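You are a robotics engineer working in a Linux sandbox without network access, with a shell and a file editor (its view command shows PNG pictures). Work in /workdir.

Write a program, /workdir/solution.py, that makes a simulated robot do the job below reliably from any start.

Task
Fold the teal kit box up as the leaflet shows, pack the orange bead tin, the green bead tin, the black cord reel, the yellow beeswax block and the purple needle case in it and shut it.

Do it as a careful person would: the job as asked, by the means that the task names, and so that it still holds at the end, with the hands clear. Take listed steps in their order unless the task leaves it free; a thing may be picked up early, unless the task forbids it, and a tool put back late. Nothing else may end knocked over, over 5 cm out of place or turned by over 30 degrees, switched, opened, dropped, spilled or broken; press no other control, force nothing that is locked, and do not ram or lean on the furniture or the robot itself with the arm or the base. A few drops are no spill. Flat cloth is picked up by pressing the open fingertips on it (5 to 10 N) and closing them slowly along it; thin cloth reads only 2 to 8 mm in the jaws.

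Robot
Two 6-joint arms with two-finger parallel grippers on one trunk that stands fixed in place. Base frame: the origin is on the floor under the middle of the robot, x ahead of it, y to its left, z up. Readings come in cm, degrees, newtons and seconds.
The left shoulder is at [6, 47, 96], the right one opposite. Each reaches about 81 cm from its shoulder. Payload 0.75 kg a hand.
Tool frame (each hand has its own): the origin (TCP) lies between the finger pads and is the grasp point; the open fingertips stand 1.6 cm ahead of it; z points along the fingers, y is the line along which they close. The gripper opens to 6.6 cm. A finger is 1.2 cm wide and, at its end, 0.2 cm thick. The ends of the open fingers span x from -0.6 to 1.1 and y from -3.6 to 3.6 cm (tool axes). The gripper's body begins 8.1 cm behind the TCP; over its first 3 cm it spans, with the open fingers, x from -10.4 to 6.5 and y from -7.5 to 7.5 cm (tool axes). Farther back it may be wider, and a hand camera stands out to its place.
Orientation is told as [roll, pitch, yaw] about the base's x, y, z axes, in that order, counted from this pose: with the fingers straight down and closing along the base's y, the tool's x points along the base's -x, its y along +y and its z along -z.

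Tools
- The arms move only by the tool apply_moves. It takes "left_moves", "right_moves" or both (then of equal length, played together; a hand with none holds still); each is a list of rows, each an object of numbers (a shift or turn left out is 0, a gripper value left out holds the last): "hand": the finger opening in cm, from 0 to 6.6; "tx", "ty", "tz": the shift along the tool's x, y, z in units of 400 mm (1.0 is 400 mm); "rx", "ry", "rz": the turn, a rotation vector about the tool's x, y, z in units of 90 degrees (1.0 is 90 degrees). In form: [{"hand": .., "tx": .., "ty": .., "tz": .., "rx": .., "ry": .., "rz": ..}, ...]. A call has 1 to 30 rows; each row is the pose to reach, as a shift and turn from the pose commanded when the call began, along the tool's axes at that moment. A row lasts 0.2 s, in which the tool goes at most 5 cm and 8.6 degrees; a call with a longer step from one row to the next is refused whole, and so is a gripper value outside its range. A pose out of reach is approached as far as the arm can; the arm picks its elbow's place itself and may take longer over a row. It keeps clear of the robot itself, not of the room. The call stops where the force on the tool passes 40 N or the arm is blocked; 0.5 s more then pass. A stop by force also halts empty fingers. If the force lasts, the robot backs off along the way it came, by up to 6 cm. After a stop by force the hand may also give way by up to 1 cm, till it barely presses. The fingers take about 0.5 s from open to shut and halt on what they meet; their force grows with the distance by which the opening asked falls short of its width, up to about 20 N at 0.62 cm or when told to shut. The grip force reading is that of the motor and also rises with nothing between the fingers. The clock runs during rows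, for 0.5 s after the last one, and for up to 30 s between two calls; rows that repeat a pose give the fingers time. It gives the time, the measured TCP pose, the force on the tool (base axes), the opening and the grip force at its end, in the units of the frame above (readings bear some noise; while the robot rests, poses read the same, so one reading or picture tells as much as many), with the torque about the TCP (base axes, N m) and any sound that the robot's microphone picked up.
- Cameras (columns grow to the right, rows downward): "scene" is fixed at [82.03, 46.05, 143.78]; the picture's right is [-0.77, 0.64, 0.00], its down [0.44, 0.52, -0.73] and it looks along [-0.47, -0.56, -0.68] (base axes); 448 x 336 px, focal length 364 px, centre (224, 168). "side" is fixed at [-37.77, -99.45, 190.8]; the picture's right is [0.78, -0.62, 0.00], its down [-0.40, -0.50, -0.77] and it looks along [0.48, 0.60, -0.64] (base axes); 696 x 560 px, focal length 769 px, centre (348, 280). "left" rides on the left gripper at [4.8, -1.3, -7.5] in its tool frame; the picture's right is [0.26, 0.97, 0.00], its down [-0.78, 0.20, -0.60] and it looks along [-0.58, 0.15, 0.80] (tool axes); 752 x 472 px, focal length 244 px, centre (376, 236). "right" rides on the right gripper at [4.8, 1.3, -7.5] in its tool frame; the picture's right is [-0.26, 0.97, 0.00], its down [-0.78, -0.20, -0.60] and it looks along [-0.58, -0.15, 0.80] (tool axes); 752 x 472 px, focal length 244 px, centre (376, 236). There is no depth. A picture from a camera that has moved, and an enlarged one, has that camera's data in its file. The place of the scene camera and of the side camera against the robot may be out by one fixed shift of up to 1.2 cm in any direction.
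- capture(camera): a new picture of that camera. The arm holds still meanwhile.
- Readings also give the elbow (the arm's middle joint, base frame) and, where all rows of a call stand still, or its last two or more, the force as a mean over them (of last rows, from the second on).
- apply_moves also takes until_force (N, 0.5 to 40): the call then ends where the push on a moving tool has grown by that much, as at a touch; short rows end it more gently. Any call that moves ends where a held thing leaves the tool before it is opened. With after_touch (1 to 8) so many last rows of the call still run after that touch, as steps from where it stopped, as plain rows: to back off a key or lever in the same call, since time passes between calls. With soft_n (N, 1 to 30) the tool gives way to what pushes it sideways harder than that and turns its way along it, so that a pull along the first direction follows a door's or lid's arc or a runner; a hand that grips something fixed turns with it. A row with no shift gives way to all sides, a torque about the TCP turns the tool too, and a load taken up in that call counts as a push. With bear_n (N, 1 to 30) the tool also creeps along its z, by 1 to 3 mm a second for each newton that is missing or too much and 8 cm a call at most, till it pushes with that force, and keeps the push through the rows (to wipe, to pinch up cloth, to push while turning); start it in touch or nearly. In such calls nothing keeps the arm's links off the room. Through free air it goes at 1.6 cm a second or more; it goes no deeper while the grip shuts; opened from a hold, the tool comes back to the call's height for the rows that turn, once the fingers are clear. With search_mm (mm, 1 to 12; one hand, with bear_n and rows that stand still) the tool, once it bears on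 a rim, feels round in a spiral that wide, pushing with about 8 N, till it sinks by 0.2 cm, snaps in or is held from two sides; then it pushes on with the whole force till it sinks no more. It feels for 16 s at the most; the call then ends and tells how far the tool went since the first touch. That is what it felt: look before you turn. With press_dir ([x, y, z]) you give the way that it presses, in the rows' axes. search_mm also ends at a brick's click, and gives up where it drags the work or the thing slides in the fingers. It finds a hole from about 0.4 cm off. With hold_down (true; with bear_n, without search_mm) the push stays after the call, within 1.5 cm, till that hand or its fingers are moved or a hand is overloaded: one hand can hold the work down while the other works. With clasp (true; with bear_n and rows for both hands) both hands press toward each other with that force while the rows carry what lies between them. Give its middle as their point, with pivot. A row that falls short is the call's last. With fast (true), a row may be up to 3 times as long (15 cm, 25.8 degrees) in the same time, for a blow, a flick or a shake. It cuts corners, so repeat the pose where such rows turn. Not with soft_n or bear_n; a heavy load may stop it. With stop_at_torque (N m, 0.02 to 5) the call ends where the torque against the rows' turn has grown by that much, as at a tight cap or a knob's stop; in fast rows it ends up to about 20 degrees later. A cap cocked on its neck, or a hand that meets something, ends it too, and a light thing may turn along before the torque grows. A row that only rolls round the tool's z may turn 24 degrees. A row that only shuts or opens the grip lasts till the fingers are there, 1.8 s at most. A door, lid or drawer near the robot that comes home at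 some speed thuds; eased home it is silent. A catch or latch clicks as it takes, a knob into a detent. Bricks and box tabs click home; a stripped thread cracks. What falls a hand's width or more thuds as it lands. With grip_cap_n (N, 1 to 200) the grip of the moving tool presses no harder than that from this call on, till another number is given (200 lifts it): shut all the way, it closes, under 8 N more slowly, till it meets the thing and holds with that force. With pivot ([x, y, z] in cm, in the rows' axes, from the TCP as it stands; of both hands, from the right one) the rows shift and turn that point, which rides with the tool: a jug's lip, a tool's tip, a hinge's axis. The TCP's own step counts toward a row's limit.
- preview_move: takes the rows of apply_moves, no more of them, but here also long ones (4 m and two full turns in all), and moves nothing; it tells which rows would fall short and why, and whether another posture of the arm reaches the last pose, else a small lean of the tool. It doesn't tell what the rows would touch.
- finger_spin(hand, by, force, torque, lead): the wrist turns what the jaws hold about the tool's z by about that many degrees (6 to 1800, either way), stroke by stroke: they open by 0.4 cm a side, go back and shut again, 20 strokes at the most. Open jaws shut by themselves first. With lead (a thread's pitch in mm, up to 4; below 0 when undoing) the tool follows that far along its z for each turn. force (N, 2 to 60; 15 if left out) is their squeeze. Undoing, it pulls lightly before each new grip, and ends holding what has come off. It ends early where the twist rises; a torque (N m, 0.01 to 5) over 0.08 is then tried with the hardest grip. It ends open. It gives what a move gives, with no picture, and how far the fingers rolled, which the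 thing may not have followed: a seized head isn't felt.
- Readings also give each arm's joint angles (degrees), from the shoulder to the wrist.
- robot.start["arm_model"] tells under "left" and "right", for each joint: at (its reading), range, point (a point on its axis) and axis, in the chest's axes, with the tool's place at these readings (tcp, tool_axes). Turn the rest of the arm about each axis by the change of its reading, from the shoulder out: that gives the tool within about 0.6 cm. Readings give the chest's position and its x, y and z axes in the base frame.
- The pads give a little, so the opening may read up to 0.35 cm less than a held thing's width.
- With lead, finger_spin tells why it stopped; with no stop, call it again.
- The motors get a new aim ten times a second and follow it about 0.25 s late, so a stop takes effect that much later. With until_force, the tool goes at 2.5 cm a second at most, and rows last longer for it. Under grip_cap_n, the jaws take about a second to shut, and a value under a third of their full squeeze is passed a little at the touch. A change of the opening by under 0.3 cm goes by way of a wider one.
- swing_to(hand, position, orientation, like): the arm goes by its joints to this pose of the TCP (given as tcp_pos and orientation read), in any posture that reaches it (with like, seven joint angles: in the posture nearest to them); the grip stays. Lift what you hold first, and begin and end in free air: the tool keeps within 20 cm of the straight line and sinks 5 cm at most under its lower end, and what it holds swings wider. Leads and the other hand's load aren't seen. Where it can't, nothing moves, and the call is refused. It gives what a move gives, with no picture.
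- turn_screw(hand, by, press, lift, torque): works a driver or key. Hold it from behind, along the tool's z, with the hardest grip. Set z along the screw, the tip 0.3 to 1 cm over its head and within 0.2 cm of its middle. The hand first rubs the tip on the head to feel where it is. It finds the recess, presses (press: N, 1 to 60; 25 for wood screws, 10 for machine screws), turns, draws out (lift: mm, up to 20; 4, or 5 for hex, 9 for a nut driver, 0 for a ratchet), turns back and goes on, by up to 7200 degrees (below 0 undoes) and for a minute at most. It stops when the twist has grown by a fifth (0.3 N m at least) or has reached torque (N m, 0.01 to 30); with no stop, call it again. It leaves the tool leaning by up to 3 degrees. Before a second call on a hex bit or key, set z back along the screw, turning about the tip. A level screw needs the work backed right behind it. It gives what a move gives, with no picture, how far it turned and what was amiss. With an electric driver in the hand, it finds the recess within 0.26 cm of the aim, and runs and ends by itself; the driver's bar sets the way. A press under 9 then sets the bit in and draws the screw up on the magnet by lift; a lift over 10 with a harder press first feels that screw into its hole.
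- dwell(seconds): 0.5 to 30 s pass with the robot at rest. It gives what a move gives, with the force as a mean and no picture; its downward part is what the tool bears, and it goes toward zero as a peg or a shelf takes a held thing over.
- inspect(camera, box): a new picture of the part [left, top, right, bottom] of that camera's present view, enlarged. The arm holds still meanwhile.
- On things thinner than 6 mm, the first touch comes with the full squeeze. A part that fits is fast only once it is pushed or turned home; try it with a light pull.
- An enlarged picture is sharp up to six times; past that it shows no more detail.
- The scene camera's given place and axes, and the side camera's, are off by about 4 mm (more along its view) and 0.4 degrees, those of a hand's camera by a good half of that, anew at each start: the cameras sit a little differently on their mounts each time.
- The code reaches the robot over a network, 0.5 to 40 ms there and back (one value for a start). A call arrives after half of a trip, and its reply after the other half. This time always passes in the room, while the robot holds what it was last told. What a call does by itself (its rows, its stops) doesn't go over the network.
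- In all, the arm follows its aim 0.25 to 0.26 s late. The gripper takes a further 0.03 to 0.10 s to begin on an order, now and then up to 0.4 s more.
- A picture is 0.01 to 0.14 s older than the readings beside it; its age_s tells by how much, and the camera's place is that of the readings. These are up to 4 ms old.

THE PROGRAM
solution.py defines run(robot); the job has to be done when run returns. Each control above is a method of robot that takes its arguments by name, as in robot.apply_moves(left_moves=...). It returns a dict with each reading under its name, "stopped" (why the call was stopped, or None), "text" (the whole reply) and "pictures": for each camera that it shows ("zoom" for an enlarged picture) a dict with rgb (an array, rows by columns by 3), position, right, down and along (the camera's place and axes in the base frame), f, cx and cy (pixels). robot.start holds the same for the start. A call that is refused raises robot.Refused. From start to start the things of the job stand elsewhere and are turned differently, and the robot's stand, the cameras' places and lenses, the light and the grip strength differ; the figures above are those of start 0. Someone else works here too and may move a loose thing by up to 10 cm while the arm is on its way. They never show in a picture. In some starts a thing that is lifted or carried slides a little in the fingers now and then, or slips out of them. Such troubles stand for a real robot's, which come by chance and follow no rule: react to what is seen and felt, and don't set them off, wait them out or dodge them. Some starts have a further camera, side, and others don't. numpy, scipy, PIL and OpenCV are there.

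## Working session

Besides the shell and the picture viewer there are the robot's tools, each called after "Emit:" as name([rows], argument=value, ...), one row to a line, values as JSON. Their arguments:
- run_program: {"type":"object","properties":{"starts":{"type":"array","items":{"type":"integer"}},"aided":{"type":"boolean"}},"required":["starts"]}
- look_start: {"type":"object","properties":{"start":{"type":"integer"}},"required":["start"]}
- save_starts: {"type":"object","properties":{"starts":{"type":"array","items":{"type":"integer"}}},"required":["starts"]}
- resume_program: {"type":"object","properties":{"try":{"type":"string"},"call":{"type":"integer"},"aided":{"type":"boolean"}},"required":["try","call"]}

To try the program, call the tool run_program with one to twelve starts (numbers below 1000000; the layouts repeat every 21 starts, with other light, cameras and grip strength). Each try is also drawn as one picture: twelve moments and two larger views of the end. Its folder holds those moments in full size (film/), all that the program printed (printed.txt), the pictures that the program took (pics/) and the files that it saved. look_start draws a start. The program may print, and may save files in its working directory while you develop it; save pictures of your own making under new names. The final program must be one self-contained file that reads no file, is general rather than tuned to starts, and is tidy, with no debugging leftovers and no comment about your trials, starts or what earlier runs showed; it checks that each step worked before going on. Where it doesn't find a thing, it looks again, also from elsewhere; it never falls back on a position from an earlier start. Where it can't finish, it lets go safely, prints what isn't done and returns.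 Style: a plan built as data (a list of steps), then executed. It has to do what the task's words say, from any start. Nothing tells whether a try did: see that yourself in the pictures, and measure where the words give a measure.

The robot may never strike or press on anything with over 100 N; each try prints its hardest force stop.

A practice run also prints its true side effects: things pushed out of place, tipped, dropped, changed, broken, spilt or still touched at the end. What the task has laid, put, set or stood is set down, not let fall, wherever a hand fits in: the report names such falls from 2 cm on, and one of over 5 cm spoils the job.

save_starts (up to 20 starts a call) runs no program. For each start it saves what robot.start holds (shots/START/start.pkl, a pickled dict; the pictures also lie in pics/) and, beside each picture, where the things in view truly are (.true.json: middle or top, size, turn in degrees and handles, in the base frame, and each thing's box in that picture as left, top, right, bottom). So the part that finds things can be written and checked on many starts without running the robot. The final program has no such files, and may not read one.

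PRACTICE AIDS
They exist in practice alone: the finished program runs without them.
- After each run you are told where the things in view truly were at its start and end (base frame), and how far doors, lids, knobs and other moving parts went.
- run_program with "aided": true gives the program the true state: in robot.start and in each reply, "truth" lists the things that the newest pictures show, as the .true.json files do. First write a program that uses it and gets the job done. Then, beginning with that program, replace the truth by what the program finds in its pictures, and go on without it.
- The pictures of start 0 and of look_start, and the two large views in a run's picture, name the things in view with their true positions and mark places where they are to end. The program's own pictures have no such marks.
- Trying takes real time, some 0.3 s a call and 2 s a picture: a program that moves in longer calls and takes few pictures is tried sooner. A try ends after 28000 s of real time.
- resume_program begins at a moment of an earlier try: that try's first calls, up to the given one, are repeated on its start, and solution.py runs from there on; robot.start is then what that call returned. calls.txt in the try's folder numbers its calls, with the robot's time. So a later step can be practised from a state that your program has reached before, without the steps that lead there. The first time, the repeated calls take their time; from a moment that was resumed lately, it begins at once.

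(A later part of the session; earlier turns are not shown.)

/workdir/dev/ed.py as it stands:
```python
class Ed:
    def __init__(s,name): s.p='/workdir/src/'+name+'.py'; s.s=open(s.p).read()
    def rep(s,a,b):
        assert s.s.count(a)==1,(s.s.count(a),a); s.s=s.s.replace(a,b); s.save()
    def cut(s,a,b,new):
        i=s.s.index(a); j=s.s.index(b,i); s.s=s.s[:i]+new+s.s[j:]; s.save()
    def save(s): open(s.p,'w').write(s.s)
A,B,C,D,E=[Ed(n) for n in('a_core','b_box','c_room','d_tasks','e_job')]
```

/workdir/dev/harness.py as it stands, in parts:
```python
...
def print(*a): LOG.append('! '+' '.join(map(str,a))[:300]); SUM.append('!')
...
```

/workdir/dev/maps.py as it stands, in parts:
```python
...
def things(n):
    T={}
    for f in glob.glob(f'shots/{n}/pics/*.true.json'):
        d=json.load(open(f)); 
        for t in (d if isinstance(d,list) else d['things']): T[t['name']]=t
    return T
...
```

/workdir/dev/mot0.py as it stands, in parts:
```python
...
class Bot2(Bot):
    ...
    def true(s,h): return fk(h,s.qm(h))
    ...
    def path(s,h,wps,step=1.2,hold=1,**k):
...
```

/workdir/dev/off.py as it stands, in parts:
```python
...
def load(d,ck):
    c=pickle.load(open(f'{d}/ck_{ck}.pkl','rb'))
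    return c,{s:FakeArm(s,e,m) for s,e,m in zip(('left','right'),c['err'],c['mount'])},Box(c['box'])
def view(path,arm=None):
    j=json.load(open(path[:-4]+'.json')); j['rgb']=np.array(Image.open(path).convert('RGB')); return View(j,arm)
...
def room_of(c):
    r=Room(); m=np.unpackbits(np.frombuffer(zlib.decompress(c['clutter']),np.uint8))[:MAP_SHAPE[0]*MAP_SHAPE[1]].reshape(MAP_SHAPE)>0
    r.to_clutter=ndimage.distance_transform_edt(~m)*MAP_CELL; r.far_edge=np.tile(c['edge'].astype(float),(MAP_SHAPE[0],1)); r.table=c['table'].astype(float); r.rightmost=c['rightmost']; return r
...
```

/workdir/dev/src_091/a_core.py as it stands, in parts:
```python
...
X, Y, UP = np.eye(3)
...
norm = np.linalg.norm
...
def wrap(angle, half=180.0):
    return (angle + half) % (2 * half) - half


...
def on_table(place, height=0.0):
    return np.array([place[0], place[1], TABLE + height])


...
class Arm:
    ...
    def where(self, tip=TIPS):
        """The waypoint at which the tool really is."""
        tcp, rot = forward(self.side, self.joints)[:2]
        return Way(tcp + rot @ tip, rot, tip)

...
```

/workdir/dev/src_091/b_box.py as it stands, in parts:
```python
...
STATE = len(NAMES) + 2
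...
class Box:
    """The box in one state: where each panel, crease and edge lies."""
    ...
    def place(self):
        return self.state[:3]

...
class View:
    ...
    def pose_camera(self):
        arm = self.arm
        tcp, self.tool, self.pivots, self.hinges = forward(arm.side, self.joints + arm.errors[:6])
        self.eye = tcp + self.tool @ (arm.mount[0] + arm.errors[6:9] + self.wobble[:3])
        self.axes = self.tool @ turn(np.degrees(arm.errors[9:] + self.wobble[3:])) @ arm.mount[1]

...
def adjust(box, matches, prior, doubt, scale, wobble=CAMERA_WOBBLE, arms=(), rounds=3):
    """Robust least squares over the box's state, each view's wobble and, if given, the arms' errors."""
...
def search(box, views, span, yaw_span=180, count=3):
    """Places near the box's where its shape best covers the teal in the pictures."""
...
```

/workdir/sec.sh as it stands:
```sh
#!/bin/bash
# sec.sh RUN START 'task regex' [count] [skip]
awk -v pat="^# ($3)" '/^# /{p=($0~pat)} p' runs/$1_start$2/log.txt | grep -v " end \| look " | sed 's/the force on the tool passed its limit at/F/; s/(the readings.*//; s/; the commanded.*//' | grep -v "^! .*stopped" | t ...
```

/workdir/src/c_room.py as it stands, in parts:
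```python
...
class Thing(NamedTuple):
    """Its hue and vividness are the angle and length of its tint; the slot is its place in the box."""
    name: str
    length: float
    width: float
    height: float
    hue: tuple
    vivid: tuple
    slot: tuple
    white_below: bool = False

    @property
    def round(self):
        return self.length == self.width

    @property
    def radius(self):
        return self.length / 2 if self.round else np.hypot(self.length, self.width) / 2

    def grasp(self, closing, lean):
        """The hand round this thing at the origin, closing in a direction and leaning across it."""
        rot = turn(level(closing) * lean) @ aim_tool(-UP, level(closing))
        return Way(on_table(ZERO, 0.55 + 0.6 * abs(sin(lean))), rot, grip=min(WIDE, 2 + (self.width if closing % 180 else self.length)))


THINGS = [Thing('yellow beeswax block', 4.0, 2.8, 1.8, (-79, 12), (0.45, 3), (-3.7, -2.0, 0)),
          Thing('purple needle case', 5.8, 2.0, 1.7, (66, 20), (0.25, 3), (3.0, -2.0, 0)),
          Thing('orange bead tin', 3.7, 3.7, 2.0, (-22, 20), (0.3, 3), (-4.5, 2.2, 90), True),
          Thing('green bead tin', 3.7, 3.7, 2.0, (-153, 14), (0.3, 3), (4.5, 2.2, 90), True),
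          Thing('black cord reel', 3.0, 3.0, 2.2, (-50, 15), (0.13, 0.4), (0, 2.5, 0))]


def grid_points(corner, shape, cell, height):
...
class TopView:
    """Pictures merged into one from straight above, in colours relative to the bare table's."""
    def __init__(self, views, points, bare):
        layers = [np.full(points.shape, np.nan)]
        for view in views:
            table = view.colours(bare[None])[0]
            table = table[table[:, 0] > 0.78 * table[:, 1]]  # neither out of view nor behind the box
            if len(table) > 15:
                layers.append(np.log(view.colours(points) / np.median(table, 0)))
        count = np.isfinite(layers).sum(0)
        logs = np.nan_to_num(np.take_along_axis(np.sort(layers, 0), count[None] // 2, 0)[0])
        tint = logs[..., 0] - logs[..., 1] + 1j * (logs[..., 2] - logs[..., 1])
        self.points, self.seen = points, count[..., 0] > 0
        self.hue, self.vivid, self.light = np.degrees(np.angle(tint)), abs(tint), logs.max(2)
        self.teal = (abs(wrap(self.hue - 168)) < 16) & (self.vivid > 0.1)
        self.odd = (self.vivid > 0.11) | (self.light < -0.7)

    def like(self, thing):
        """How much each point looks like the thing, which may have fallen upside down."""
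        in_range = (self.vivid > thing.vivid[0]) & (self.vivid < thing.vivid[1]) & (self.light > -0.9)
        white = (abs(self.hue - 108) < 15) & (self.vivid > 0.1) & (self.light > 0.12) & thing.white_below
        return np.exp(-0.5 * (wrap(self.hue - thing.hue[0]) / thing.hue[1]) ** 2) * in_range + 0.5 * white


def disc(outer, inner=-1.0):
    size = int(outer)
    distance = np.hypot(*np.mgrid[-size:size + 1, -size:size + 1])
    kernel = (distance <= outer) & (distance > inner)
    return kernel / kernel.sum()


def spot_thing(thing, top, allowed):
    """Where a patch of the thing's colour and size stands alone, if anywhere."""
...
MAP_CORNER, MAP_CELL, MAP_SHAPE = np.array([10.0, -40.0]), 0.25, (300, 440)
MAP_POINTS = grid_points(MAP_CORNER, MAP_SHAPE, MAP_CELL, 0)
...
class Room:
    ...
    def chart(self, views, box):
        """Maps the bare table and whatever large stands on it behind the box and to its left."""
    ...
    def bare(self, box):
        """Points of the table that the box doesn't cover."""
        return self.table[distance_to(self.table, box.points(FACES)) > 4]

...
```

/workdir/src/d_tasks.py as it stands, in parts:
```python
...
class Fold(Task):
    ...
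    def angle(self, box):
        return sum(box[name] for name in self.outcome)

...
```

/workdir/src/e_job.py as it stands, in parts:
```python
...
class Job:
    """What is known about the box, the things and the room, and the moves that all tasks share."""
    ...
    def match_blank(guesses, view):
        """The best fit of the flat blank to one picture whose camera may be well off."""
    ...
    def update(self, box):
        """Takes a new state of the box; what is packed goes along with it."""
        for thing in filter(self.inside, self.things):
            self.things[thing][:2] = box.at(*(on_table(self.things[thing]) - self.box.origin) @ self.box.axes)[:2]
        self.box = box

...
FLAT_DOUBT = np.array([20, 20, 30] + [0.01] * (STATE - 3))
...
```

```bash
cd /workdir && ls runs/092_start11 runs/092_start11/pics | head -60; cat runs/092_start11/log.txt | cut -c1-250 | tail -40; cat dev/harness.py
```

```text
runs/092_start11:
calls.txt
film
film.png
log.txt
pics
printed.txt
solution.py

runs/092_start11/pics:
000_left.json
000_left.png
000_right.json
000_right.png
000_scene.json
000_scene.png
000_side.json
000_side.png
003_left.json
003_left.png
004_scene.json
004_scene.png
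006_left.json
006_left.png
008_left.json
008_left.png
011_left.json
011_left.png
013_left.json
013_left.png
015_left.json
015_left.png
018_left.json
018_left.png
020_left.json
020_left.png
024_right.json
024_right.png
026_right.json
026_right.png
028_right.json
028_right.png
031_right.json
031_right.png
033_right.json
033_right.png
036_right.json
036_right.png
038_right.json
038_right.png
040_right.json
040_right.png
043_right.json
043_right.png
046_left.json
046_left.png
048_left.json
048_left.png
Traceback (most recent call last):
  File "solution.py", line 2248, in run
    job.survey(); T=job.robot.T
    ~~~~~~~~~~^^
  File "solution.py", line 1812, in survey
    self.seek(thing)
    ~~~~~~~~~^^^^^^^
  File "solution.py", line 1829, in seek
    middles = [self.things[thing][:2]] * (thing in self.things) + [(42, -10), (42, 12), (42, 32), (38, 52)]
               ~~~~~~~~~~~^^^^^^^
KeyError: Thing(name='orange bead tin', length=3.7, width=3.7, height=2.0, hue=(-22, 20), vivid=(0.3, 3), slot=(-4.5, 2.2, 90), white_below=True)


# ---- development harness
import time as _time, pickle as _pickle, base64 as _b64, traceback as _tb, zlib as _zlib
SHORT=dict(zip(NAMES[1:],'FW WT IW BW LID FL LS LF LB LW RS RF RB RW'.split()))
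def _f(v):
    if isinstance(v,np.ndarray): return str(np.round(v,2).tolist()).replace(' ','')
    return '%.2f'%v if isinstance(v,(float,np.floating)) else str(v)
class Spy:
    def __init__(s,r): s.r,s.start,s.Refused,s.n,s.T,s.t,s.pics=r,r.start,r.Refused,CALL0[0],{},r.start.get('time',0),0; s.eat(r.start)
    def eat(s,rep):
        s.t=rep.get('time',s.t)
        for t in rep.get('truth',[]): s.T[t['name'].replace('teal kit box ','').replace('lid wing','wing').replace('lid flap','flap')]=t
    def __getattr__(s,name):
        def f(**k):
            s.n+=1; rep=getattr(s.r,name)(**k); s.eat(rep)
            if rep.get('stopped'): LOG.append('  STOP '+rep['stopped'][:130])
            if rep.get('heard'): LOG.append('  heard '+str(rep['heard']))
            return rep
        return f
LOG=[]; CALL0=[0]
def _true(spy,names=None):
    T=spy.T
    if 'teal kit box' not in T: return ''
    b=T['teal kit box']; return ' '.join('%s%.0f'%(v,T[k]['now']) for k,v in SHORT.items() if k in T and (k in names if names else abs(T[k]['now'])>1))+' @%.1f,%.1f,%.0f t%.0f'%(*b['centre'][:2],b['yaw'],b['tilt'])
def _note(s,*v):
    a=s.active; names=list(getattr(s,'cur',Task).outcome)
    if names and names[0] in('wall top','front wall'): names=['front wall','wall top','inner wall']
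    if names and names[0] in('back wall',): names=['back wall','lid','flap']
    LOG.append('  %d %s w%.2f g%.0f F%.0f/%.0f | %s'%(s.robot.n,' '.join(map(_f,v)),a.width,a.squeeze,a.reply[a.side+'_contact_force'][2],a.reply[('left','right')[a.side=='left']+'_contact_force'][2],_true(s.robot,names or ['x'])))
    open('log.txt','w').write('\n'.join(LOG))
Job.note=_note
def _state(job,plan):
    return dict(err=[a.errors for a in job.arms],box=job.box.state,things={t.name:p for t,p in job.things.items()},parked=job.parked,rightmost=job.room.rightmost,
        clutter=_zlib.compress(np.packbits(job.room.to_clutter==0).tobytes()),edge=job.room.far_edge[0].astype(np.float16),table=job.room.table.astype(np.float16),step=len(plan),mount=[a.mount for a in job.arms],sent=[tuple(a.sent) for a in job.arms])
def _restore(job,plan,c):
    for a,e,m,sent in zip(job.arms,c['err'],c['mount'],c['sent']): a.errors=e; a.mount=m; a.take_stock(); a.sent=Way(*sent)
    job.box=Box(c['box']); job.things={t:c['things'][t.name] for t in THINGS}; job.parked=c['parked']; job.room.rightmost=c['rightmost']
    m=np.unpackbits(np.frombuffer(_zlib.decompress(c['clutter']),np.uint8))[:MAP_SHAPE[0]*MAP_SHAPE[1]].reshape(MAP_SHAPE)>0
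    job.room.to_clutter=ndimage.distance_transform_edt(~m)*MAP_CELL; job.room.far_edge=np.tile(c['edge'].astype(float),(MAP_SHAPE[0],1)); job.room.table=c['table'].astype(float)
    del plan[:len(plan)-c['step']]
_attempt=Job.attempt
def _att(job,tasks):
    job.cur=tasks[0]; LOG.append('# %s call %d t=%.0f'%(tasks[0].name,job.robot.n,job.robot.t))
    open('ck_%d.pkl'%job.robot.n,'wb').write(_pickle.dumps(_state(job,job.plan)))
    try: _attempt(job,tasks)
    finally:
        LOG.append('= est '+' '.join('%s%.0f'%(v,job.box[k]) for k,v in SHORT.items() if abs(job.box[k])>1)+' @%.1f,%.1f,%.0f'%tuple(job.box.place)); LOG.append('= tru '+_true(job.robot))
        SUM.append(SHORT.get(tasks[0].name,tasks[0].name.split()[0])+('%.0f'%job.box[tasks[0].name] if tasks[0].name in SHORT else '+' if tasks[0].done(job) else '-')); job.note('end')
    if _time.time()-T0>LIMIT: raise Trouble('dev time limit')
Job.attempt=_att
SUM=[]; T0=_time.time()
def print(*a): LOG.append('! '+' '.join(map(str,a))[:300]); SUM.append('!')
def run(robot):
    import builtins
    CK=None
    if robot.start.get('time',0)>5:
        CALL0[0],CK=CKS[min(CKS,key=lambda T:abs(T-robot.start['time']))]
        c=_pickle.loads(_b64.b64decode(CK)); robot.start['pictures']={s:dict(position=ZERO,right=X,down=Y,along=UP) for s in SHOULDER}
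    job,plan=Job(Spy(robot)),make_plan(); job.plan=plan
    try:
        if CK: _restore(job,plan,c)
        else:
            job.survey(); T=job.robot.T
            LOG.append('survey '+_f(job.box.place)+' '+_true(job.robot)+' '+' '.join(_f(p[:2]-T[t.name]['centre'][:2]) for t,p in job.things.items() if t.name in T))
            cv2.imwrite('map.png',(np.exp(TopView(job.views,MAP_POINTS,job.room.bare(job.box)).light)*120*(1+0*MAP_POINTS[...,0])+100*(job.room.to_clutter==0))[::-1,::-1].clip(0,255).astype(np.uint8))
        while plan and len(make_plan())-len(plan)<STOP:
            job.carry_out(plan[0][1],[t for _,ts in plan[1:] for t in ts]); plan.pop(0)
        open('ck_%d.pkl'%job.robot.n,'wb').write(_pickle.dumps(_state(job,plan))); LOG.append('# fin call %d t=%.0f'%(job.robot.n,job.robot.t))
    except Trouble as e: LOG.append('TROUBLE %s'%e); SUM.append('TROUBLE %s'%str(e)[:80]); job.let_go()
    except Exception: LOG.append(_tb.format_exc()); SUM.append('CRASH '+_tb.format_exc()[-200:])
    open('log.txt','w').write('\n'.join(LOG))
    builtins.print(*SUM,'| calls',job.robot.n,'t %.0f real %.0f cpu %.0f'%(job.robot.t,_time.time()-T0,_time.process_time()))
```

```bash
cd /workdir && python3 dev/mont.py 3 560 runs/092_start11/pics/004_scene.png runs/092_start11/pics/0{03,20,31,40,43}_*.png; sed -n 1,349p src/a_core.py | grep -n "class View" ; grep -n "class View" -A62 src/b_box.py
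```

```text
149:class View:
150-    """A picture, and the camera's pose as far as the arm's errors are known."""
151-
152-    def __init__(self, picture, arm=None):
153-        self.arm, self.f, self.centre = arm, picture['f'], np.array([picture['cx'], picture['cy']]) - 0.5
154-        self.rgb = cv2.GaussianBlur(picture['rgb'].astype(np.float32), (0, 0), 0.8)
155-        self.teal = self.rgb[..., 1:].mean(2) - self.rgb[..., 0]
156-        self.clear = np.ones(self.teal.shape, np.float32)
157-        self.eye, self.axes, self.wobble = np.array(picture['position']), camera_axes(picture), np.zeros(6)
158-        if arm:
159-            cv2.fillPoly(self.clear, [np.int32(o * self.f + self.centre) for o in finger_outlines(arm.side)], 0)
160-            rot = self.axes @ arm.mount[1].T
161-            self.joints = inverse(arm.side, self.eye - rot @ arm.mount[0], rot)[0]
162-            self.pose_camera()
163-        is_teal = self.teal > 0.22 * self.rgb[..., 1] + 2
164-        self.card = np.where(is_teal, 1, np.where(self.rgb.max(2) < 60, 0, -1)).astype(np.float32) * self.clear
165-
166-    def pose_camera(self):
167-        arm = self.arm
168-        tcp, self.tool, self.pivots, self.hinges = forward(arm.side, self.joints + arm.errors[:6])
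169-        self.eye = tcp + self.tool @ (arm.mount[0] + arm.errors[6:9] + self.wobble[:3])
170-        self.axes = self.tool @ turn(np.degrees(arm.errors[9:] + self.wobble[3:])) @ arm.mount[1]
171-
172-    def project(self, points):
173-        local = (points - self.eye) @ self.axes
174-        depth = np.maximum(local[..., 2], 0.1)
175-        return self.centre + self.f * local[..., :2] / depth[..., None], depth
176-
177-    def rays(self, pixels):
178-        return np.concatenate([(pixels - self.centre) / self.f, np.ones_like(pixels[..., :1])], -1) @ self.axes.T
179-
180-    @staticmethod
181-    def sample(image, pixels):
182-        return cv2.remap(image, np.clip(pixels, -9, 9999).astype(np.float32), None, cv2.INTER_LINEAR)
183-
184-    def colours(self, points):
185-        """The colours at a grid of points; not a number where they can't be seen."""
186-        pixels, depth = self.project(points)
187-        seen = (self.sample(self.clear, pixels) > 0.99) & (depth > 5)
188-        return np.where(seen[..., None], self.sample(self.rgb, pixels) + 8, np.nan)
189-
190-    def match(self, box, radius, chosen=slice(None)):
191-        """Looks for the card's visible edges within a distance of where the model has them."""
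192-        index = np.arange(len(EDGES))[chosen]
193-        points = box.points(EDGES[index])
194-        pixels, depth = self.project(points)
195-        along = self.project(points + 0.1 * np.einsum('nij,nj->ni', box.rots[EDGE_PANEL[index]], EDGES[index, 4:]))[0] - pixels
196-        length = norm(along, axis=1) + 1e-9
197-        across = along[:, ::-1] * [1, -1] / length[:, None]
198-        keep = (depth > 4) & (length * depth > 0.035 * self.f) & (self.sample(self.clear, pixels[None])[0] > 0.99)
199-        index, pixels, depth, across = index[keep], pixels[keep], depth[keep], across[keep]
200-        faces = box.shows_face(self.eye, self.rays(np.concatenate([pixels - 0.7 * across, pixels + 0.7 * across])))
201-        sign = faces[:len(index)].astype(int) - faces[len(index):]
202-        index, pixels, depth, across = (a[sign != 0] for a in (index, pixels, depth, across * sign[:, None]))
203-        if not len(index):
204-            return Matches(self, index, pixels, across, np.zeros(0, bool))
205-        span = max(2.0, radius * self.f / np.median(depth))
206-        steps = np.arange(-np.ceil(span) - 2, np.ceil(span) + 2.1, 0.5)
207-        line = pixels[:, None] + across[:, None] * steps[:, None]
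208-        teal, clear = self.sample(self.teal, line), self.sample(self.clear, line) > 0.99
209-        drop = teal[:, :-4] - teal[:, 4:]
210-        inner = np.pad(teal, ((0, 0), (2, 2)), 'edge')
211-        inner, outer = inner[:, :-8], inner[:, 8:]
```

View /workdir/pics/m.png

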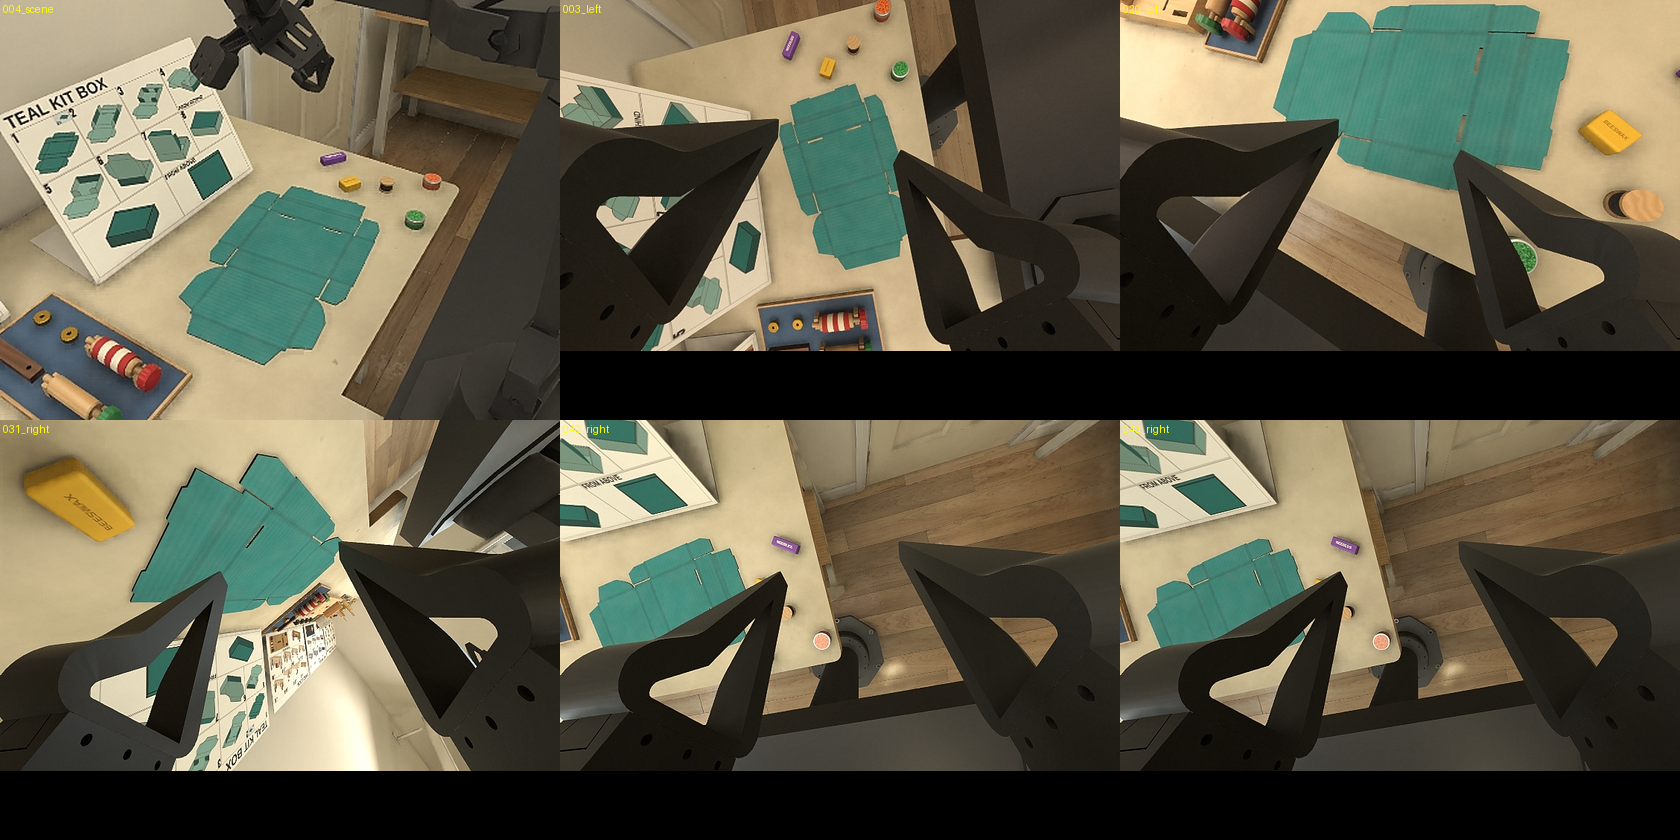

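```bash
cd /workdir && ls -d runs/*_start11; ls runs/*_start11/ck_* | head -3; cat > dev/t11.py <<'E'
exec(open('/workdir/dev/off.py').read())
d0=sorted(glob.glob('runs/*_start11/ck_*'))[0]; c,arms,box=load(os.path.dirname(d0),int(re.findall(r'ck_(\d+)',d0)[0]))
print(d0)
d='runs/092_start11'
views=[view(p,arms['left' if 'left' in p else 'right']) for p in sorted(glob.glob(d+'/pics/0*.png')) if ('left' in p or 'right' in p) and '000_' not in p]
room=room_of(c)
box=Box([*box.place]+[0]*(STATE-3))
top=TopView(views,MAP_POINTS+UP*1.9,room.bare(box))
t=THINGS[2]
i,j=((np.array([30.6,-7.9])-MAP_CORNER)/MAP_CELL).astype(int)
sl=np.s_[i-14:i+15:2,j-14:j+15:2]
np.set_printoptions(linewidth=200,precision=2,suppress=True)
print(top.hue[sl].round()); print(top.vivid[sl]); print(top.like(t)[sl])
allowed=np.ones(MAP_SHAPE,bool)
print(spot_thing(t,top,allowed))
for v in views:
    tp=TopView([v],MAP_POINTS+UP*1.9,room.bare(box))
    if tp.seen[i,j]: print(norm(v.eye-on_table((30.6,-7.9))).round(), tp.hue[i-2:i+3,j-2:j+3].mean().round(), tp.vivid[i-2:i+3,j-2:j+3].mean().round(2), tp.light[i-2:i+3,j-2:j+3].mean().round(2), spot_thing(t,tp,allowed))
E
python3 dev/t11.py
```

```text
runs/092_start11ls: cannot access 'runs/*_start11/ck_*': No such file or directory
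Traceback (most recent call last):
  File "/workdir/dev/t11.py", line 2, in <module>
    d0=sorted(glob.glob('runs/*_start11/ck_*'))[0]; c,arms,box=load(os.path.dirname(d0),int(re.findall(r'ck_(\d+)',d0)[0]))
       ~~~~~~~~~~~~~~~~~~~~~~~~~~~~~~~~~~~~~~~~^^^
IndexError: list index out of range
```

```bash
cd /workdir && sed -n 150,349p src/a_core.py
```

```text
        return self._replace(force=force)

    def opened(self, grip):
        return self._replace(grip=grip)

    def placed(self, place):
        """This waypoint when what it belongs to is moved from the origin to (x, y, yaw)."""
        axes = turn(UP * place[2])
        return self._replace(point=axes @ self.point + [place[0], place[1], 0], rot=axes @ self.rot)


def between(first, last, step, angle):
    """Evenly spaced waypoints that lead from one to another."""
    start = first.tcp + first.rot @ last.tip
    spin = turn_between(first.rot, last.rot)
    count = int(np.ceil(max(norm(last.point - start) / step, norm(spin) / angle,
                            norm(last.force - first.force) / 6, 0.5)))
    return [Way(start + (last.point - start) * t, first.rot @ turn(spin * t), last.tip, last.grip,
                first.force + (last.force - first.force) * t)
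            for t in np.arange(1, count + 1) / count]


class Arm:
    """One arm, driven in true coordinates: zero errors, sag, friction and give are allowed for."""

    def __init__(self, robot, side):
        self.robot, self.side, self.reply = robot, side, robot.start
        self.signs = np.array([-1, 1, 1, -1, 1, -1]) if side == 'left' else np.ones(6)
        self.errors = np.zeros(12)  # six joint zeros, then the camera's shift and turn
        self.heard, self.grip, self.other = [], WIDE, None
        tcp, rot = self.read_pose()
        picture = robot.start['pictures'][side]
        self.mount = rot.T @ (picture['position'] - tcp), rot.T @ camera_axes(picture)
        self.take_stock()

    def read_pose(self):
        angles = self.reply[self.side + '_orientation']
        rot = Rotation.from_euler('xyz', angles, degrees=True).as_matrix() @ FINGERS_DOWN
        return np.array(self.reply[self.side + '_tcp_pos']), rot

    @property
    def joints(self):
        return inverse(self.side, *self.read_pose())[0] + self.errors[:6]

    @property
    def width(self):
        return self.reply[self.side + '_gripper_width']

    @property
    def squeeze(self):
        return self.reply[self.side + '_gripper_force']

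    @property
    def load(self):
        return self.reply[self.side + '_contact_force'][2]

    def where(self, tip=TIPS):
        """The waypoint at which the tool really is."""
        tcp, rot = forward(self.side, self.joints)[:2]
        return Way(tcp + rot @ tip, rot, tip)

    def take_stock(self):
        """Starts anew from the measured pose, as the robot does after a stop."""
        self.way, self.goal, self.sent = self.where(), self.joints, Way(*self.read_pose(), ZERO)
        self.sliding, self.trim = np.zeros(6), np.zeros(6)

    def command(self, way, follow=True):
        """The pose to order so that the tool comes to rest at this waypoint."""
        q = inverse(self.side, way.tcp, way.rot)[0] + self.trim
        _, rot, points, axes = forward(self.side, q)
        torque = np.sum(axes * np.cross(way.point - points, way.force), 1) / 100
        if follow:
            self.sliding = np.clip(self.sliding + wrap(np.degrees(q - self.goal)) / 0.15, -1, 1)
            if norm(way.force) > 1:
                self.sliding[1:3] = np.clip(torque[1:3] / 0.6, -1, 1)
        self.goal = q
        masses = ((0.8, (points[1] + points[2]) / 2, 2), (0.7, 0.45 * points[2] + 0.55 * points[3], 3),
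                  (0.75, points[3] + rot @ [-1, 0, 7], 6))
        weight = sum(mass * np.sum(axes * np.cross(centre - points, -UP), 1) * (np.arange(6) < carriers)
                     for mass, centre, carriers in masses) * 0.0981
        order = (q - self.errors[:6] + JOINT_FRICTION * self.sliding - JOINT_SAG * weight
                 + torque / JOINT_STIFFNESS)
        return Way(*forward(self.side, order)[:2], ZERO, way.grip)

    def call(self, name, **arguments):
        self.reply = getattr(self.robot, name)(**arguments)
        self.heard.append(str(self.reply.get('heard')))
        return self.reply['stopped']

    def swing(self, way):
        """Goes by the joints to a waypoint in free air."""
        self.goal, self.trim = self.joints, np.zeros(6)
        order = self.command(way)
        angles = Rotation.from_matrix(order.rot @ FINGERS_DOWN).as_euler('xyz', degrees=True)
        like = np.degrees(np.insert(self.goal * self.signs, 2, 0))
        try:
            stopped = self.call('swing_to', hand=self.side, position=order.point.tolist(),
                                orientation=angles.tolist(), like=like.tolist())
        except self.robot.Refused as refusal:
            self.take_stock()
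            raise Trouble(f'the {self.side} arm finds no way: {refusal}')
        self.way, self.sent = way, order
        if stopped:
            self.take_stock()
            raise Trouble(stopped)

    def send(self, orders, **options):
        """Plays ordered poses as rows; a stop because the jaws lost touch is no mishap."""
        steps, last = [], self.sent
        for order in orders:
            steps += between(last, order, 4.7, 8.2)
            last = order
        while steps:
            rows, batch, steps = [], steps[:30], steps[30:]
            for order in batch:
                shift = self.sent.rot.T @ (order.point - self.sent.point) / 40
                spin = turn_between(self.sent.rot, order.rot) / 90
                rows.append(dict(zip(('tx', 'ty', 'tz', 'rx', 'ry', 'rz'), map(float, (*shift, *spin)))))
                if order.grip is not None and abs(order.grip - self.grip) > 0.3 * (0 < order.grip < WIDE):
                    self.grip = rows[-1]['hand'] = float(np.clip(order.grip, 0, WIDE))
            if 'bear_n' in options:
                options.update(press_dir=(self.sent.rot.T @ -UP).tolist(), hold_down=True)
            stopped = self.call('apply_moves', **{self.side + '_moves': rows}, **options)
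            self.sent = batch[-1]
            if stopped:
                row, load = re.search(r'row (\d+)', stopped), self.other.load
                self.grip, self.other.reply = np.inf, self.reply
                if not (row and 'held thing' in stopped):
                    self.take_stock()
                    self.other.take_stock()
                    raise Trouble(stopped)
                self.other.press_again(load)
                self.sent, rest = Way(*self.read_pose(), ZERO), batch[int(row[1]) - 1:] + steps
                if 'bear_n' in options:
                    rest = [order.shifted(UP * (self.sent.point - rest[0].point)[2]) for order in rest + rest[-1:] * 3]
                steps = between(self.sent, rest[0], 4.7, 8.2) + rest[1:]

    def press_again(self, load):
        """Takes up its push again after a stop of the other arm has ended it."""
        self.sent = Way(*self.read_pose(), ZERO)
        for count in range(2 * (norm(self.way.force) > 1)):
            if count and self.load > load - 3:
                break
            self.sent = self.sent.shifted(UP * count * min(1.5, (load - self.load) / 7))
            self.send([self.command(self.way, False)] * 2)

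    def spread(self, ways, step, angle):
        path = []
        for way in ways:
            path += between(path[-1] if path else self.way, way, step, angle)
        return path

    def move(self, *ways, hold=0, step=2.5, angle=6, **options):
        """Follows waypoints in straight lines and stays for `hold` more rows."""
        path = self.spread(ways, step, angle)
        orders = [self.command(way) for way in path]
        self.way = path[-1]
        self.send(orders + orders[-1:] * hold, **options)

    def bear(self, *ways, press, pull=ZERO, hold=0, **options):
        """Follows waypoints while the robot keeps the tool pressed down with a set force."""
        before, force = self.way.force, pull - UP * press
        path = self.spread([way.pushing(before) for way in ways], 3, 6)
        path += path[-1:] * hold
        orders = []
        for i, way in enumerate(path):
            plain = self.command(way, False)
            order = self.command(way.pushing(before + (force - before) * min(1, (i + 1) / min(3, len(path)))), False)
            orders.append(order.shifted(UP * (plain.point - order.point + (plain.rot - order.rot) @ way.tip)[2]))
        self.send(orders, bear_n=press, **options)
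        last = path[-1]
        self.way = last.shifted(UP * (self.where(last.tip).point - last.point)[2]).pushing(force)
        self.sent = self.command(self.way)

    def settle(self, *ways, within=0.1, tries=3, **options):
        """Moves to a waypoint, then corrects what the readings show to be left over."""
        self.move(*ways, hold=1, **options)
        way = self.way
        for _ in range(tries):
            if norm(way.point - self.where(way.tip).point) < within:
                break
            left_over = inverse(self.side, way.tcp, way.rot)[0] - self.joints
            self.trim = np.clip(self.trim + 0.8 * left_over, -0.05, 0.05)
            self.move(way, hold=1)

    def rise(self, height):
        """Lets go, lifts the fingertips to this height over the table and opens the hand."""
        way = self.way.pushing(ZERO).opened(min(WIDE, self.width + 0.9))
        lift = max(0, TABLE + height - way.point[2])
        self.move(way, way.shifted(UP * lift * 0.7), way.shifted(UP * lift).opened(WIDE),
                  step=3, hold=1, grip_cap_n=200)

    def wait(self, seconds):
        self.call('dwell', seconds=seconds)


def camera_axes(picture):
    axes = np.column_stack([picture['right'], picture['down'], picture['along']])
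    return Rotation.from_matrix(axes).as_matrix()
```

```bash
cd /workdir && cat >> dev/off.py <<'E'
def calibrate_offline(d,start,place):
    class R: pass
    r=R(); r.start=pickle.load(open(f'/workdir/shots/{start%21}/start.pkl','rb'))
    for s in ('left','right'):
        j=json.load(open(f'{d}/pics/000_{s}.json')); r.start['pictures'][s].update({k:j[k] for k in ('position','right','down','along')})
    job=Job(r); job.box=Box([*place]+[0]*(STATE-3))
    ps=[p for p in sorted(glob.glob(d+'/pics/0*.png')) if ('left' in p or 'right' in p) and '000_' not in p][:24]
    views=[view(p,job.left if 'left' in p else job.right) for p in ps]; ms=[]
    for v in views[:15]:
        share,_,m=job.match_blank(search(job.box,[v],8,10),v); ms+=[m]*int(share>0.6)
    for scale in (3,1,.3,.08): job.box=adjust(job.box,ms,job.box.state,FLAT_DOUBT,scale,arms=job.arms)[0]
    for v in views: v.pose_camera()
    job.views=views; job.room.chart(views,job.box); return job
E
python3 - <<'E'
import json,glob
j=json.load(open(glob.glob('/workdir/shots/11/pics/*scene*.true.json')[0]))
for t in (j if isinstance(j,list) else j['things']):
    if t['name'] in('teal kit box','orange bead tin'): print(t)
E
```

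```text
{'name': 'teal kit box', 'centre': [45.6, 22.6, 74.1], 'size': [17.3, 12.8, 0.3], 'yaw': 6.0, 'tilt': 0, 'foot_top_z': [74.0, 74.3], 'box': [191, 168, 283, 223]}
{'name': 'orange bead tin', 'centre': [30.6, -7.9, 75.0], 'size': [3.7, 3.7, 2.0], 'yaw': -104.0, 'tilt': 0, 'foot_top_z': [74.0, 76.0], 'box': [338, 139, 353, 153]}
```

```bash
cd /workdir && cat > dev/t11.py <<'E'
exec(open('/workdir/dev/off.py').read())
job=calibrate_offline('runs/092_start11',11,(45.6,22.6,6)); views=job.views; room,box=job.room,job.box
print(box.place)
top=TopView(views,MAP_POINTS+UP*1.9,room.bare(box))
t=THINGS[2]
i,j=((np.array([30.6,-7.9])+box.place[:2]-[45.6,22.6]-MAP_CORNER)/MAP_CELL).astype(int)
sl=np.s_[i-14:i+15:2,j-14:j+15:2]
np.set_printoptions(linewidth=200,precision=2,suppress=True)
print(top.hue[sl].round()); print(top.vivid[sl]); print(top.like(t)[sl])
allowed=np.ones(MAP_SHAPE,bool)
print(spot_thing(t,top,allowed))
for v in views:
    tp=TopView([v],MAP_POINTS+UP*1.9,room.bare(box))
    if tp.seen[i,j]: print(norm(v.eye-on_table((30.6,-7.9))).round(), tp.hue[i-2:i+3,j-2:j+3].mean().round(), tp.vivid[i-2:i+3,j-2:j+3].mean().round(2), tp.light[i-2:i+3,j-2:j+3].mean().round(2), spot_thing(t,tp,allowed))
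E
python3 dev/t11.py
```

```text
[45.90514782 22.63608357  6.40638811]
[[ -64.  105. -104. -141. -154. -128. -148.  115.  123.  -75.  -94.  -97. -110.  -92.  -87.]
 [ -55.   86.  110.  123.  126. -107.  -77. -129. -174.  -76.  -90. -102. -107.  162.   -6.]
 [ -40.   95.   91.  100.   60.  -59.  -74.  -47. -127.  -93.  -93.  -84.  -41. -106. -113.]
 [ -48.  -69.   84.  107.   57.  -70.  -78.   96.   40.  -82.  -87.  -95.  -94. -103. -103.]
 [ -48.  -89. -102.  -89.  -77.  102.   95.   51.   60.    7.  -85.  -84.  -98.  -95.  -84.]
 [ -48.  -24.  -89.  -66.   94.   78.    1.    0.   -1.  -18.  103.  -73.  -67.  -87.  -73.]
 [ -50.  -51.  -73.  -28.   96.    8.    1.    1.    1.   -1.   15.  -74.  -80.  -79.  -89.]
 [ -44.  -31.  -61.  -12.  103.    4.    1.    2.    2.    2.    7.  -58.  -61.  -86.  -84.]
 [ -48.  -43.  -57.  -25.   89.    7.    4.    1.    2.    2.   11.  103.  -75.  -73.  -77.]
 [ -46.  -43.  -54.  -22.  -31.   54.    4.   -0.    2.    4.   79.   91.  -64.  -75.  -84.]
 [ -50.  -55.  -57.  -21.  -30.   45.   82.   23.   30.   96.  105.    6.  101.   92.  -83.]
 [ -49.  -51.  -68.  -60.  -20.  -29.   -2.   58.   77.   54.  -56.   27.   68.   84.  145.]
 [ -51.  -25.  -60.  -59.  -58.  -28.  -18.   -9.  -42.  -63.  -77.  -28.   43.   74.  145.]
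 [ -50.   -7.  -53.  -83.  -50.  -64.  -56.  -56.  -54.  -47.  -20.    6.   20.   40.   91.]
 [ -45.  -21.  -46.  -41.  -57.  -47.  -61.  -67.  -44.  -32.   27.    8.   32.   54.  103.]]
[[0.12 0.04 0.   0.   0.   0.01 0.   0.   0.01 0.01 0.01 0.01 0.01 0.01 0.01]
 [0.18 0.02 0.   0.01 0.   0.   0.01 0.01 0.01 0.01 0.01 0.01 0.01 0.   0.  ]
 [0.14 0.01 0.01 0.01 0.01 0.   0.   0.   0.01 0.02 0.03 0.02 0.01 0.01 0.01]
 [0.2  0.   0.01 0.   0.   0.01 0.   0.01 0.   0.01 0.03 0.02 0.02 0.02 0.01]
 [0.21 0.01 0.   0.01 0.01 0.02 0.09 0.1  0.11 0.03 0.02 0.02 0.02 0.02 0.01]
 [0.19 0.01 0.01 0.02 0.02 0.12 0.24 0.23 0.25 0.42 0.1  0.02 0.02 0.02 0.01]
 [0.2  0.02 0.02 0.02 0.14 0.2  0.23 0.26 0.27 0.24 0.23 0.03 0.02 0.02 0.01]
 [0.19 0.02 0.02 0.08 0.17 0.26 0.24 0.23 0.23 0.24 0.23 0.03 0.03 0.03 0.02]
 [0.22 0.02 0.02 0.21 0.18 0.21 0.23 0.25 0.22 0.25 0.19 0.11 0.03 0.02 0.02]
 [0.21 0.02 0.03 0.17 0.1  0.14 0.23 0.23 0.25 0.2  0.11 0.03 0.01 0.03 0.02]
 [0.21 0.02 0.03 0.08 0.44 0.19 0.14 0.16 0.13 0.14 0.08 0.01 0.   0.01 0.02]
 [0.22 0.01 0.02 0.04 0.12 0.35 0.22 0.08 0.08 0.02 0.02 0.01 0.01 0.01 0.01]
 [0.21 0.01 0.01 0.02 0.04 0.04 0.06 0.03 0.03 0.02 0.01 0.01 0.01 0.01 0.  ]
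 [0.21 0.01 0.01 0.01 0.02 0.03 0.02 0.02 0.01 0.01 0.01 0.01 0.01 0.01 0.  ]
 [0.19 0.01 0.01 0.01 0.01 0.02 0.02 0.01 0.02 0.01 0.01 0.01 0.   0.01 0.  ]]
[[0.   0.   0.   0.   0.   0.   0.   0.   0.   0.   0.   0.   0.   0.   0.  ]
 [0.   0.   0.   0.   0.   0.   0.   0.   0.   0.   0.   0.   0.   0.   0.  ]
 [0.   0.   0.   0.   0.   0.   0.   0.   0.   0.   0.   0.   0.   0.   0.  ]
 [0.   0.   0.   0.   0.   0.   0.   0.   0.   0.   0.   0.   0.   0.   0.  ]
 [0.   0.   0.   0.   0.   0.   0.   0.   0.   0.   0.   0.   0.   0.   0.  ]
 [0.   0.   0.   0.   0.   0.   0.   0.   0.   0.98 0.   0.   0.   0.   0.  ]
 [0.   0.   0.   0.   0.   0.   0.   0.   0.   0.   0.   0.   0.   0.   0.  ]
 [0.   0.   0.   0.   0.5  0.   0.   0.   0.   0.   0.   0.   0.   0.   0.  ]
 [0.   0.   0.   0.   0.   0.   0.   0.   0.   0.   0.   0.5  0.   0.   0.  ]
 [0.   0.   0.   0.   0.   0.   0.   0.   0.   0.   0.   0.   0.   0.   0.  ]
 [0.   0.   0.   0.   0.92 0.   0.   0.   0.   0.5  0.   0.   0.   0.   0.  ]
 [0.   0.   0.   0.   0.   0.94 0.   0.   0.   0.   0.   0.   0.   0.   0.  ]
 [0.   0.   0.   0.   0.   0.   0.   0.   0.   0.   0.   0.   0.   0.   0.  ]
 [0.   0.   0.   0.   0.   0.   0.   0.   0.   0.   0.   0.   0.   0.   0.  ]
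 [0.   0.   0.   0.   0.   0.   0.   0.   0.   0.   0.   0.   0.   0.   0.  ]]
[84.58 10.39]
57.0 -38.0 0.79 0.07 [30.8 -8.1]
27.0 -36.0 0.81 -0.1 [30.88 -7.88]
42.0 1.0 0.23 0.15 [68.88 46.  ]
42.0 2.0 0.27 0.19 [68.73 45.33]
```

```bash
cd /workdir && cp -r src dev/src_092 && PYTHONPATH=dev python3 - <<'E'
from ed import *
C.rep("    white_below: bool = False\n","    tin: bool = False\n")
C.rep("""        self.points, self.seen = points, count[..., 0] > 0
        self.hue, self.vivid, self.light = np.degrees(np.angle(tint)), abs(tint), logs.max(2)
""","""        self.points, self.seen, self.tint = points, count[..., 0] > 0, tint
        self.hue, self.vivid, self.light = np.degrees(np.angle(tint)), abs(tint), logs.max(2)
""")
C.cut('        """How much each point looks like the thing, which may','\n\ndef disc(','''        """How much each point looks like the thing; a tin may glare, or have fallen on its head and show white."""
        tint = np.where((self.light > 0.08) & thing.tin, 2 * self.tint - WHITE_TINT, self.tint)
        in_range = (abs(tint) > thing.vivid[0]) & (abs(tint) < thing.vivid[1]) & (self.light > -0.9)
        white = (abs(self.hue - 108) < 15) & (self.vivid > 0.1) & (self.light > 0.12) & thing.tin
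        return np.exp(-0.5 * (wrap(np.degrees(np.angle(tint)) - thing.hue[0]) / thing.hue[1]) ** 2) * in_range + 0.5 * white
''')
C.rep("(0.13, 0.4), (0, 2.5, 0))]\n","(0.13, 0.4), (0, 2.5, 0))]\nWHITE_TINT = -0.04 + 0.16j\n")
E.rep("""        middles = [self.things[thing][:2]] * (thing in self.things) + [(42, -10), (42, 12), (42, 32), (38, 52)]
        for middle in middles:""","""        last_seen = [place[:2] for other, place in self.things.items() if other is thing]
        for middle in last_seen + [(42, -10), (42, 12), (42, 32), (38, 52)]:""")
E
sed -n '/def like/,/^def disc/p' src/c_room.py; python3 dev/t11.py | tail -22; ./sec.sh 092 7 'back wall' 40 | cut -c1-200 | head -70
```

```text
    def like(self, thing):
        """How much each point looks like the thing; a tin may glare, or have fallen on its head and show white."""
        tint = np.where((self.light > 0.08) & thing.tin, 2 * self.tint - WHITE_TINT, self.tint)
        in_range = (abs(tint) > thing.vivid[0]) & (abs(tint) < thing.vivid[1]) & (self.light > -0.9)
        white = (abs(self.hue - 108) < 15) & (self.vivid > 0.1) & (self.light > 0.12) & thing.tin
        return np.exp(-0.5 * (wrap(np.degrees(np.angle(tint)) - thing.hue[0]) / thing.hue[1]) ** 2) * in_range + 0.5 * white


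def disc(outer, inner=-1.0):
 [0.21 0.01 0.01 0.01 0.02 0.03 0.02 0.02 0.01 0.01 0.01 0.01 0.01 0.01 0.  ]
 [0.19 0.01 0.01 0.01 0.01 0.02 0.02 0.01 0.02 0.01 0.01 0.01 0.   0.01 0.  ]]
[[0.   0.   0.   0.   0.   0.   0.   0.   0.   0.   0.   0.   0.   0.   0.  ]
 [0.   0.   0.   0.   0.   0.   0.   0.   0.   0.   0.   0.   0.   0.   0.  ]
 [0.   0.   0.   0.   0.   0.   0.   0.   0.   0.   0.   0.   0.   0.   0.  ]
 [0.   0.   0.   0.   0.   0.   0.   0.   0.   0.   0.   0.   0.   0.   0.  ]
 [0.   0.   0.   0.   0.   0.   0.   0.   0.   0.   0.   0.   0.   0.   0.  ]
 [0.   0.   0.   0.   0.   0.   0.96 0.97 0.97 0.97 0.   0.   0.   0.   0.  ]
 [0.   0.   0.   0.   0.   0.91 0.96 0.94 0.94 0.98 0.69 0.   0.   0.   0.  ]
 [0.   0.   0.   0.   0.5  0.9  0.96 0.96 0.96 0.95 0.89 0.   0.   0.   0.  ]
 [0.   0.   0.   0.   0.   0.91 0.93 0.95 0.97 0.95 0.88 0.5  0.   0.   0.  ]
 [0.   0.   0.   0.   0.   0.   0.94 0.98 0.94 0.97 0.   0.   0.   0.   0.  ]
 [0.   0.   0.   0.   0.92 0.   0.   0.74 0.   0.5  0.   0.   0.   0.   0.  ]
 [0.   0.   0.   0.   0.   0.94 0.   0.   0.   0.   0.   0.   0.   0.   0.  ]
 [0.   0.   0.   0.   0.   0.   0.   0.   0.   0.   0.   0.   0.   0.   0.  ]
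 [0.   0.   0.   0.   0.   0.   0.   0.   0.   0.   0.   0.   0.   0.   0.  ]
 [0.   0.   0.   0.   0.   0.   0.   0.   0.   0.   0.   0.   0.   0.   0.  ]]
[30.95 -7.89]
57.0 -38.0 0.79 0.07 [30.8 -8.1]
27.0 -36.0 0.81 -0.1 [30.88 -7.88]
42.0 1.0 0.23 0.15 [30.94 -7.85]
42.0 2.0 0.27 0.19 [30.97 -7.92]
# back wall call 622 t=1082
  622 route [34.0,12.0,-10.0] 1.90 21.19 1 w6.59 g0 F-5/-0 | BW-0 LID0 FL68 @59.1,29.6,97 t0
  622 aside purple needle case 200 w6.59 g0 F-5/-0 | BW-0 LID0 FL68 @59.1,29.6,97 t0
  624 measured left [29.0,53.59,315.0] [29.19,53.63,133.6] [29.0,-1.41,0.0] w6.59 g0 F2/0 | BW-0 LID0 FL68 @59.1,29.6,97 t0
  630 carry 1.92 0 w1.92 g12 F2/0 | BW-0 LID0 FL68 @59.1,29.6,97 t0
  631 carry 1.92 1.33 w1.92 g11 F-4/-0 | BW-0 LID0 FL68 @59.1,29.6,97 t0
  632 carry 1.92 3.98 w1.92 g12 F2/1 | BW-0 LID0 FL68 @59.1,29.6,97 t0
  640 aside orange bead tin 248 w6.59 g0 F-4/-0 | BW-0 LID0 FL68 @59.1,29.6,97 t0
  643 measured left [36.5,56.09,75.0] [36.7,55.94,45.0] [34.0,-1.41,75.0] w6.59 g0 F3/-0 | BW-0 LID0 FL68 @59.1,29.6,97 t0
  647 carry 3.58 0 w3.58 g12 F5/0 | BW-0 LID0 FL68 @59.1,29.6,97 t0
  648 carry 3.58 1.30 w3.58 g12 F-4/-1 | BW-0 LID0 FL68 @59.1,29.6,97 t0
  649 carry 3.58 4.51 w3.58 g12 F1/0 | BW-0 LID0 FL68 @59.1,29.6,97 t0
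  656 aside black cord reel 256 w6.59 g0 F-5/1 | BW-0 LID0 FL68 @59.1,29.6,97 t0
  658 route [34.0,12.0,-10.0] 1.90 21.19 1 w6.59 g0 F2/-1 | BW-0 LID0 FL68 @59.1,29.6,97 t0
! back wall: the black cord reel is in the box's way
= est FW90 WT83 IW96 FL68 LS90 LF90 LB103 LW99 RS90 RF90 RB103 RW97 @58.2,29.8,97
= tru FW90 WT76 IW102 FL68 LS88 LF90 LB102 LW99 RS88 RF90 RB102 RW97 @59.1,29.6,97 t0
# back wall call 665 t=1140
  665 route [34.0,12.0,-10.0] 1.90 21.19 1 w6.59 g0 F-2/-0 | BW-0 LID0 FL68 @59.1,29.6,97 t0
  665 aside black cord reel 256 w6.59 g0 F-2/-0 | BW-0 LID0 FL68 @59.1,29.6,97 t0
  669 route [34.0,12.0,-10.0] 1.90 21.19 1 w6.59 g0 F3/-0 | BW-0 LID0 FL68 @59.1,29.6,97 t0
! back wall: the black cord reel is in the box's way
= est FW90 WT83 IW96 FL68 LS90 LF90 LB103 LW99 RS90 RF90 RB103 RW97 @58.3,29.8,97
= tru FW90 WT76 IW102 FL68 LS88 LF90 LB102 LW99 RS88 RF90 RB102 RW97 @59.1,29.6,97 t0
# back wall call 676 t=1151
  676 route [34.0,12.0,-10.0] 1.90 21.19 1 w6.59 g0 F-4/-1 | BW-0 LID0 FL68 @59.1,29.6,97 t0
  676 aside black cord reel 256 w6.59 g0 F-4/-1 | BW-0 LID0 FL68 @59.1,29.6,97 t0
  680 route [34.0,12.0,-10.0] 1.90 21.19 1 w6.59 g0 F2/0 | BW-0 LID0 FL68 @59.1,29.6,97 t0
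! back wall: the black cord reel is in the box's way
= est FW90 WT83 IW96 FL68 LS90 LF90 LB103 LW99 RS90 RF90 RB103 RW98 @58.2,29.8,97
= tru FW90 WT76 IW102 FL68 LS88 LF90 LB102 LW99 RS88 RF90 RB102 RW97 @59.1,29.6,97 t0
# back wall call 687 t=1161
  687 route [34.0,12.0,-10.0] 1.90 21.19 1 w6.59 g0 F-2/0 | BW-0 LID0 FL68 @59.1,29.6,97 t0
  687 aside black cord reel 256 w6.59 g0 F-2/0 | BW-0 LID0 FL68 @59.1,29.6,97 t0
  691 route [34.0,12.0,-10.0] 1.90 21.19 1 w6.59 g0 F3/0 | BW-0 LID0 FL68 @59.1,29.6,97 t0
! back wall: the black cord reel is in the box's way
= est FW90 WT83 IW96 BW-1 LID1 FL69 LS90 LF90 LB103 LW99 RS90 RF90 RB103 RW98 @58.2,29.8,97
= tru FW90 WT76 IW102 FL68 LS88 LF90 LB102 LW99 RS88 RF90 RB102 RW97 @59.1,29.6,97 t0
TROUBLE the back wall doesn't stay as it should
```

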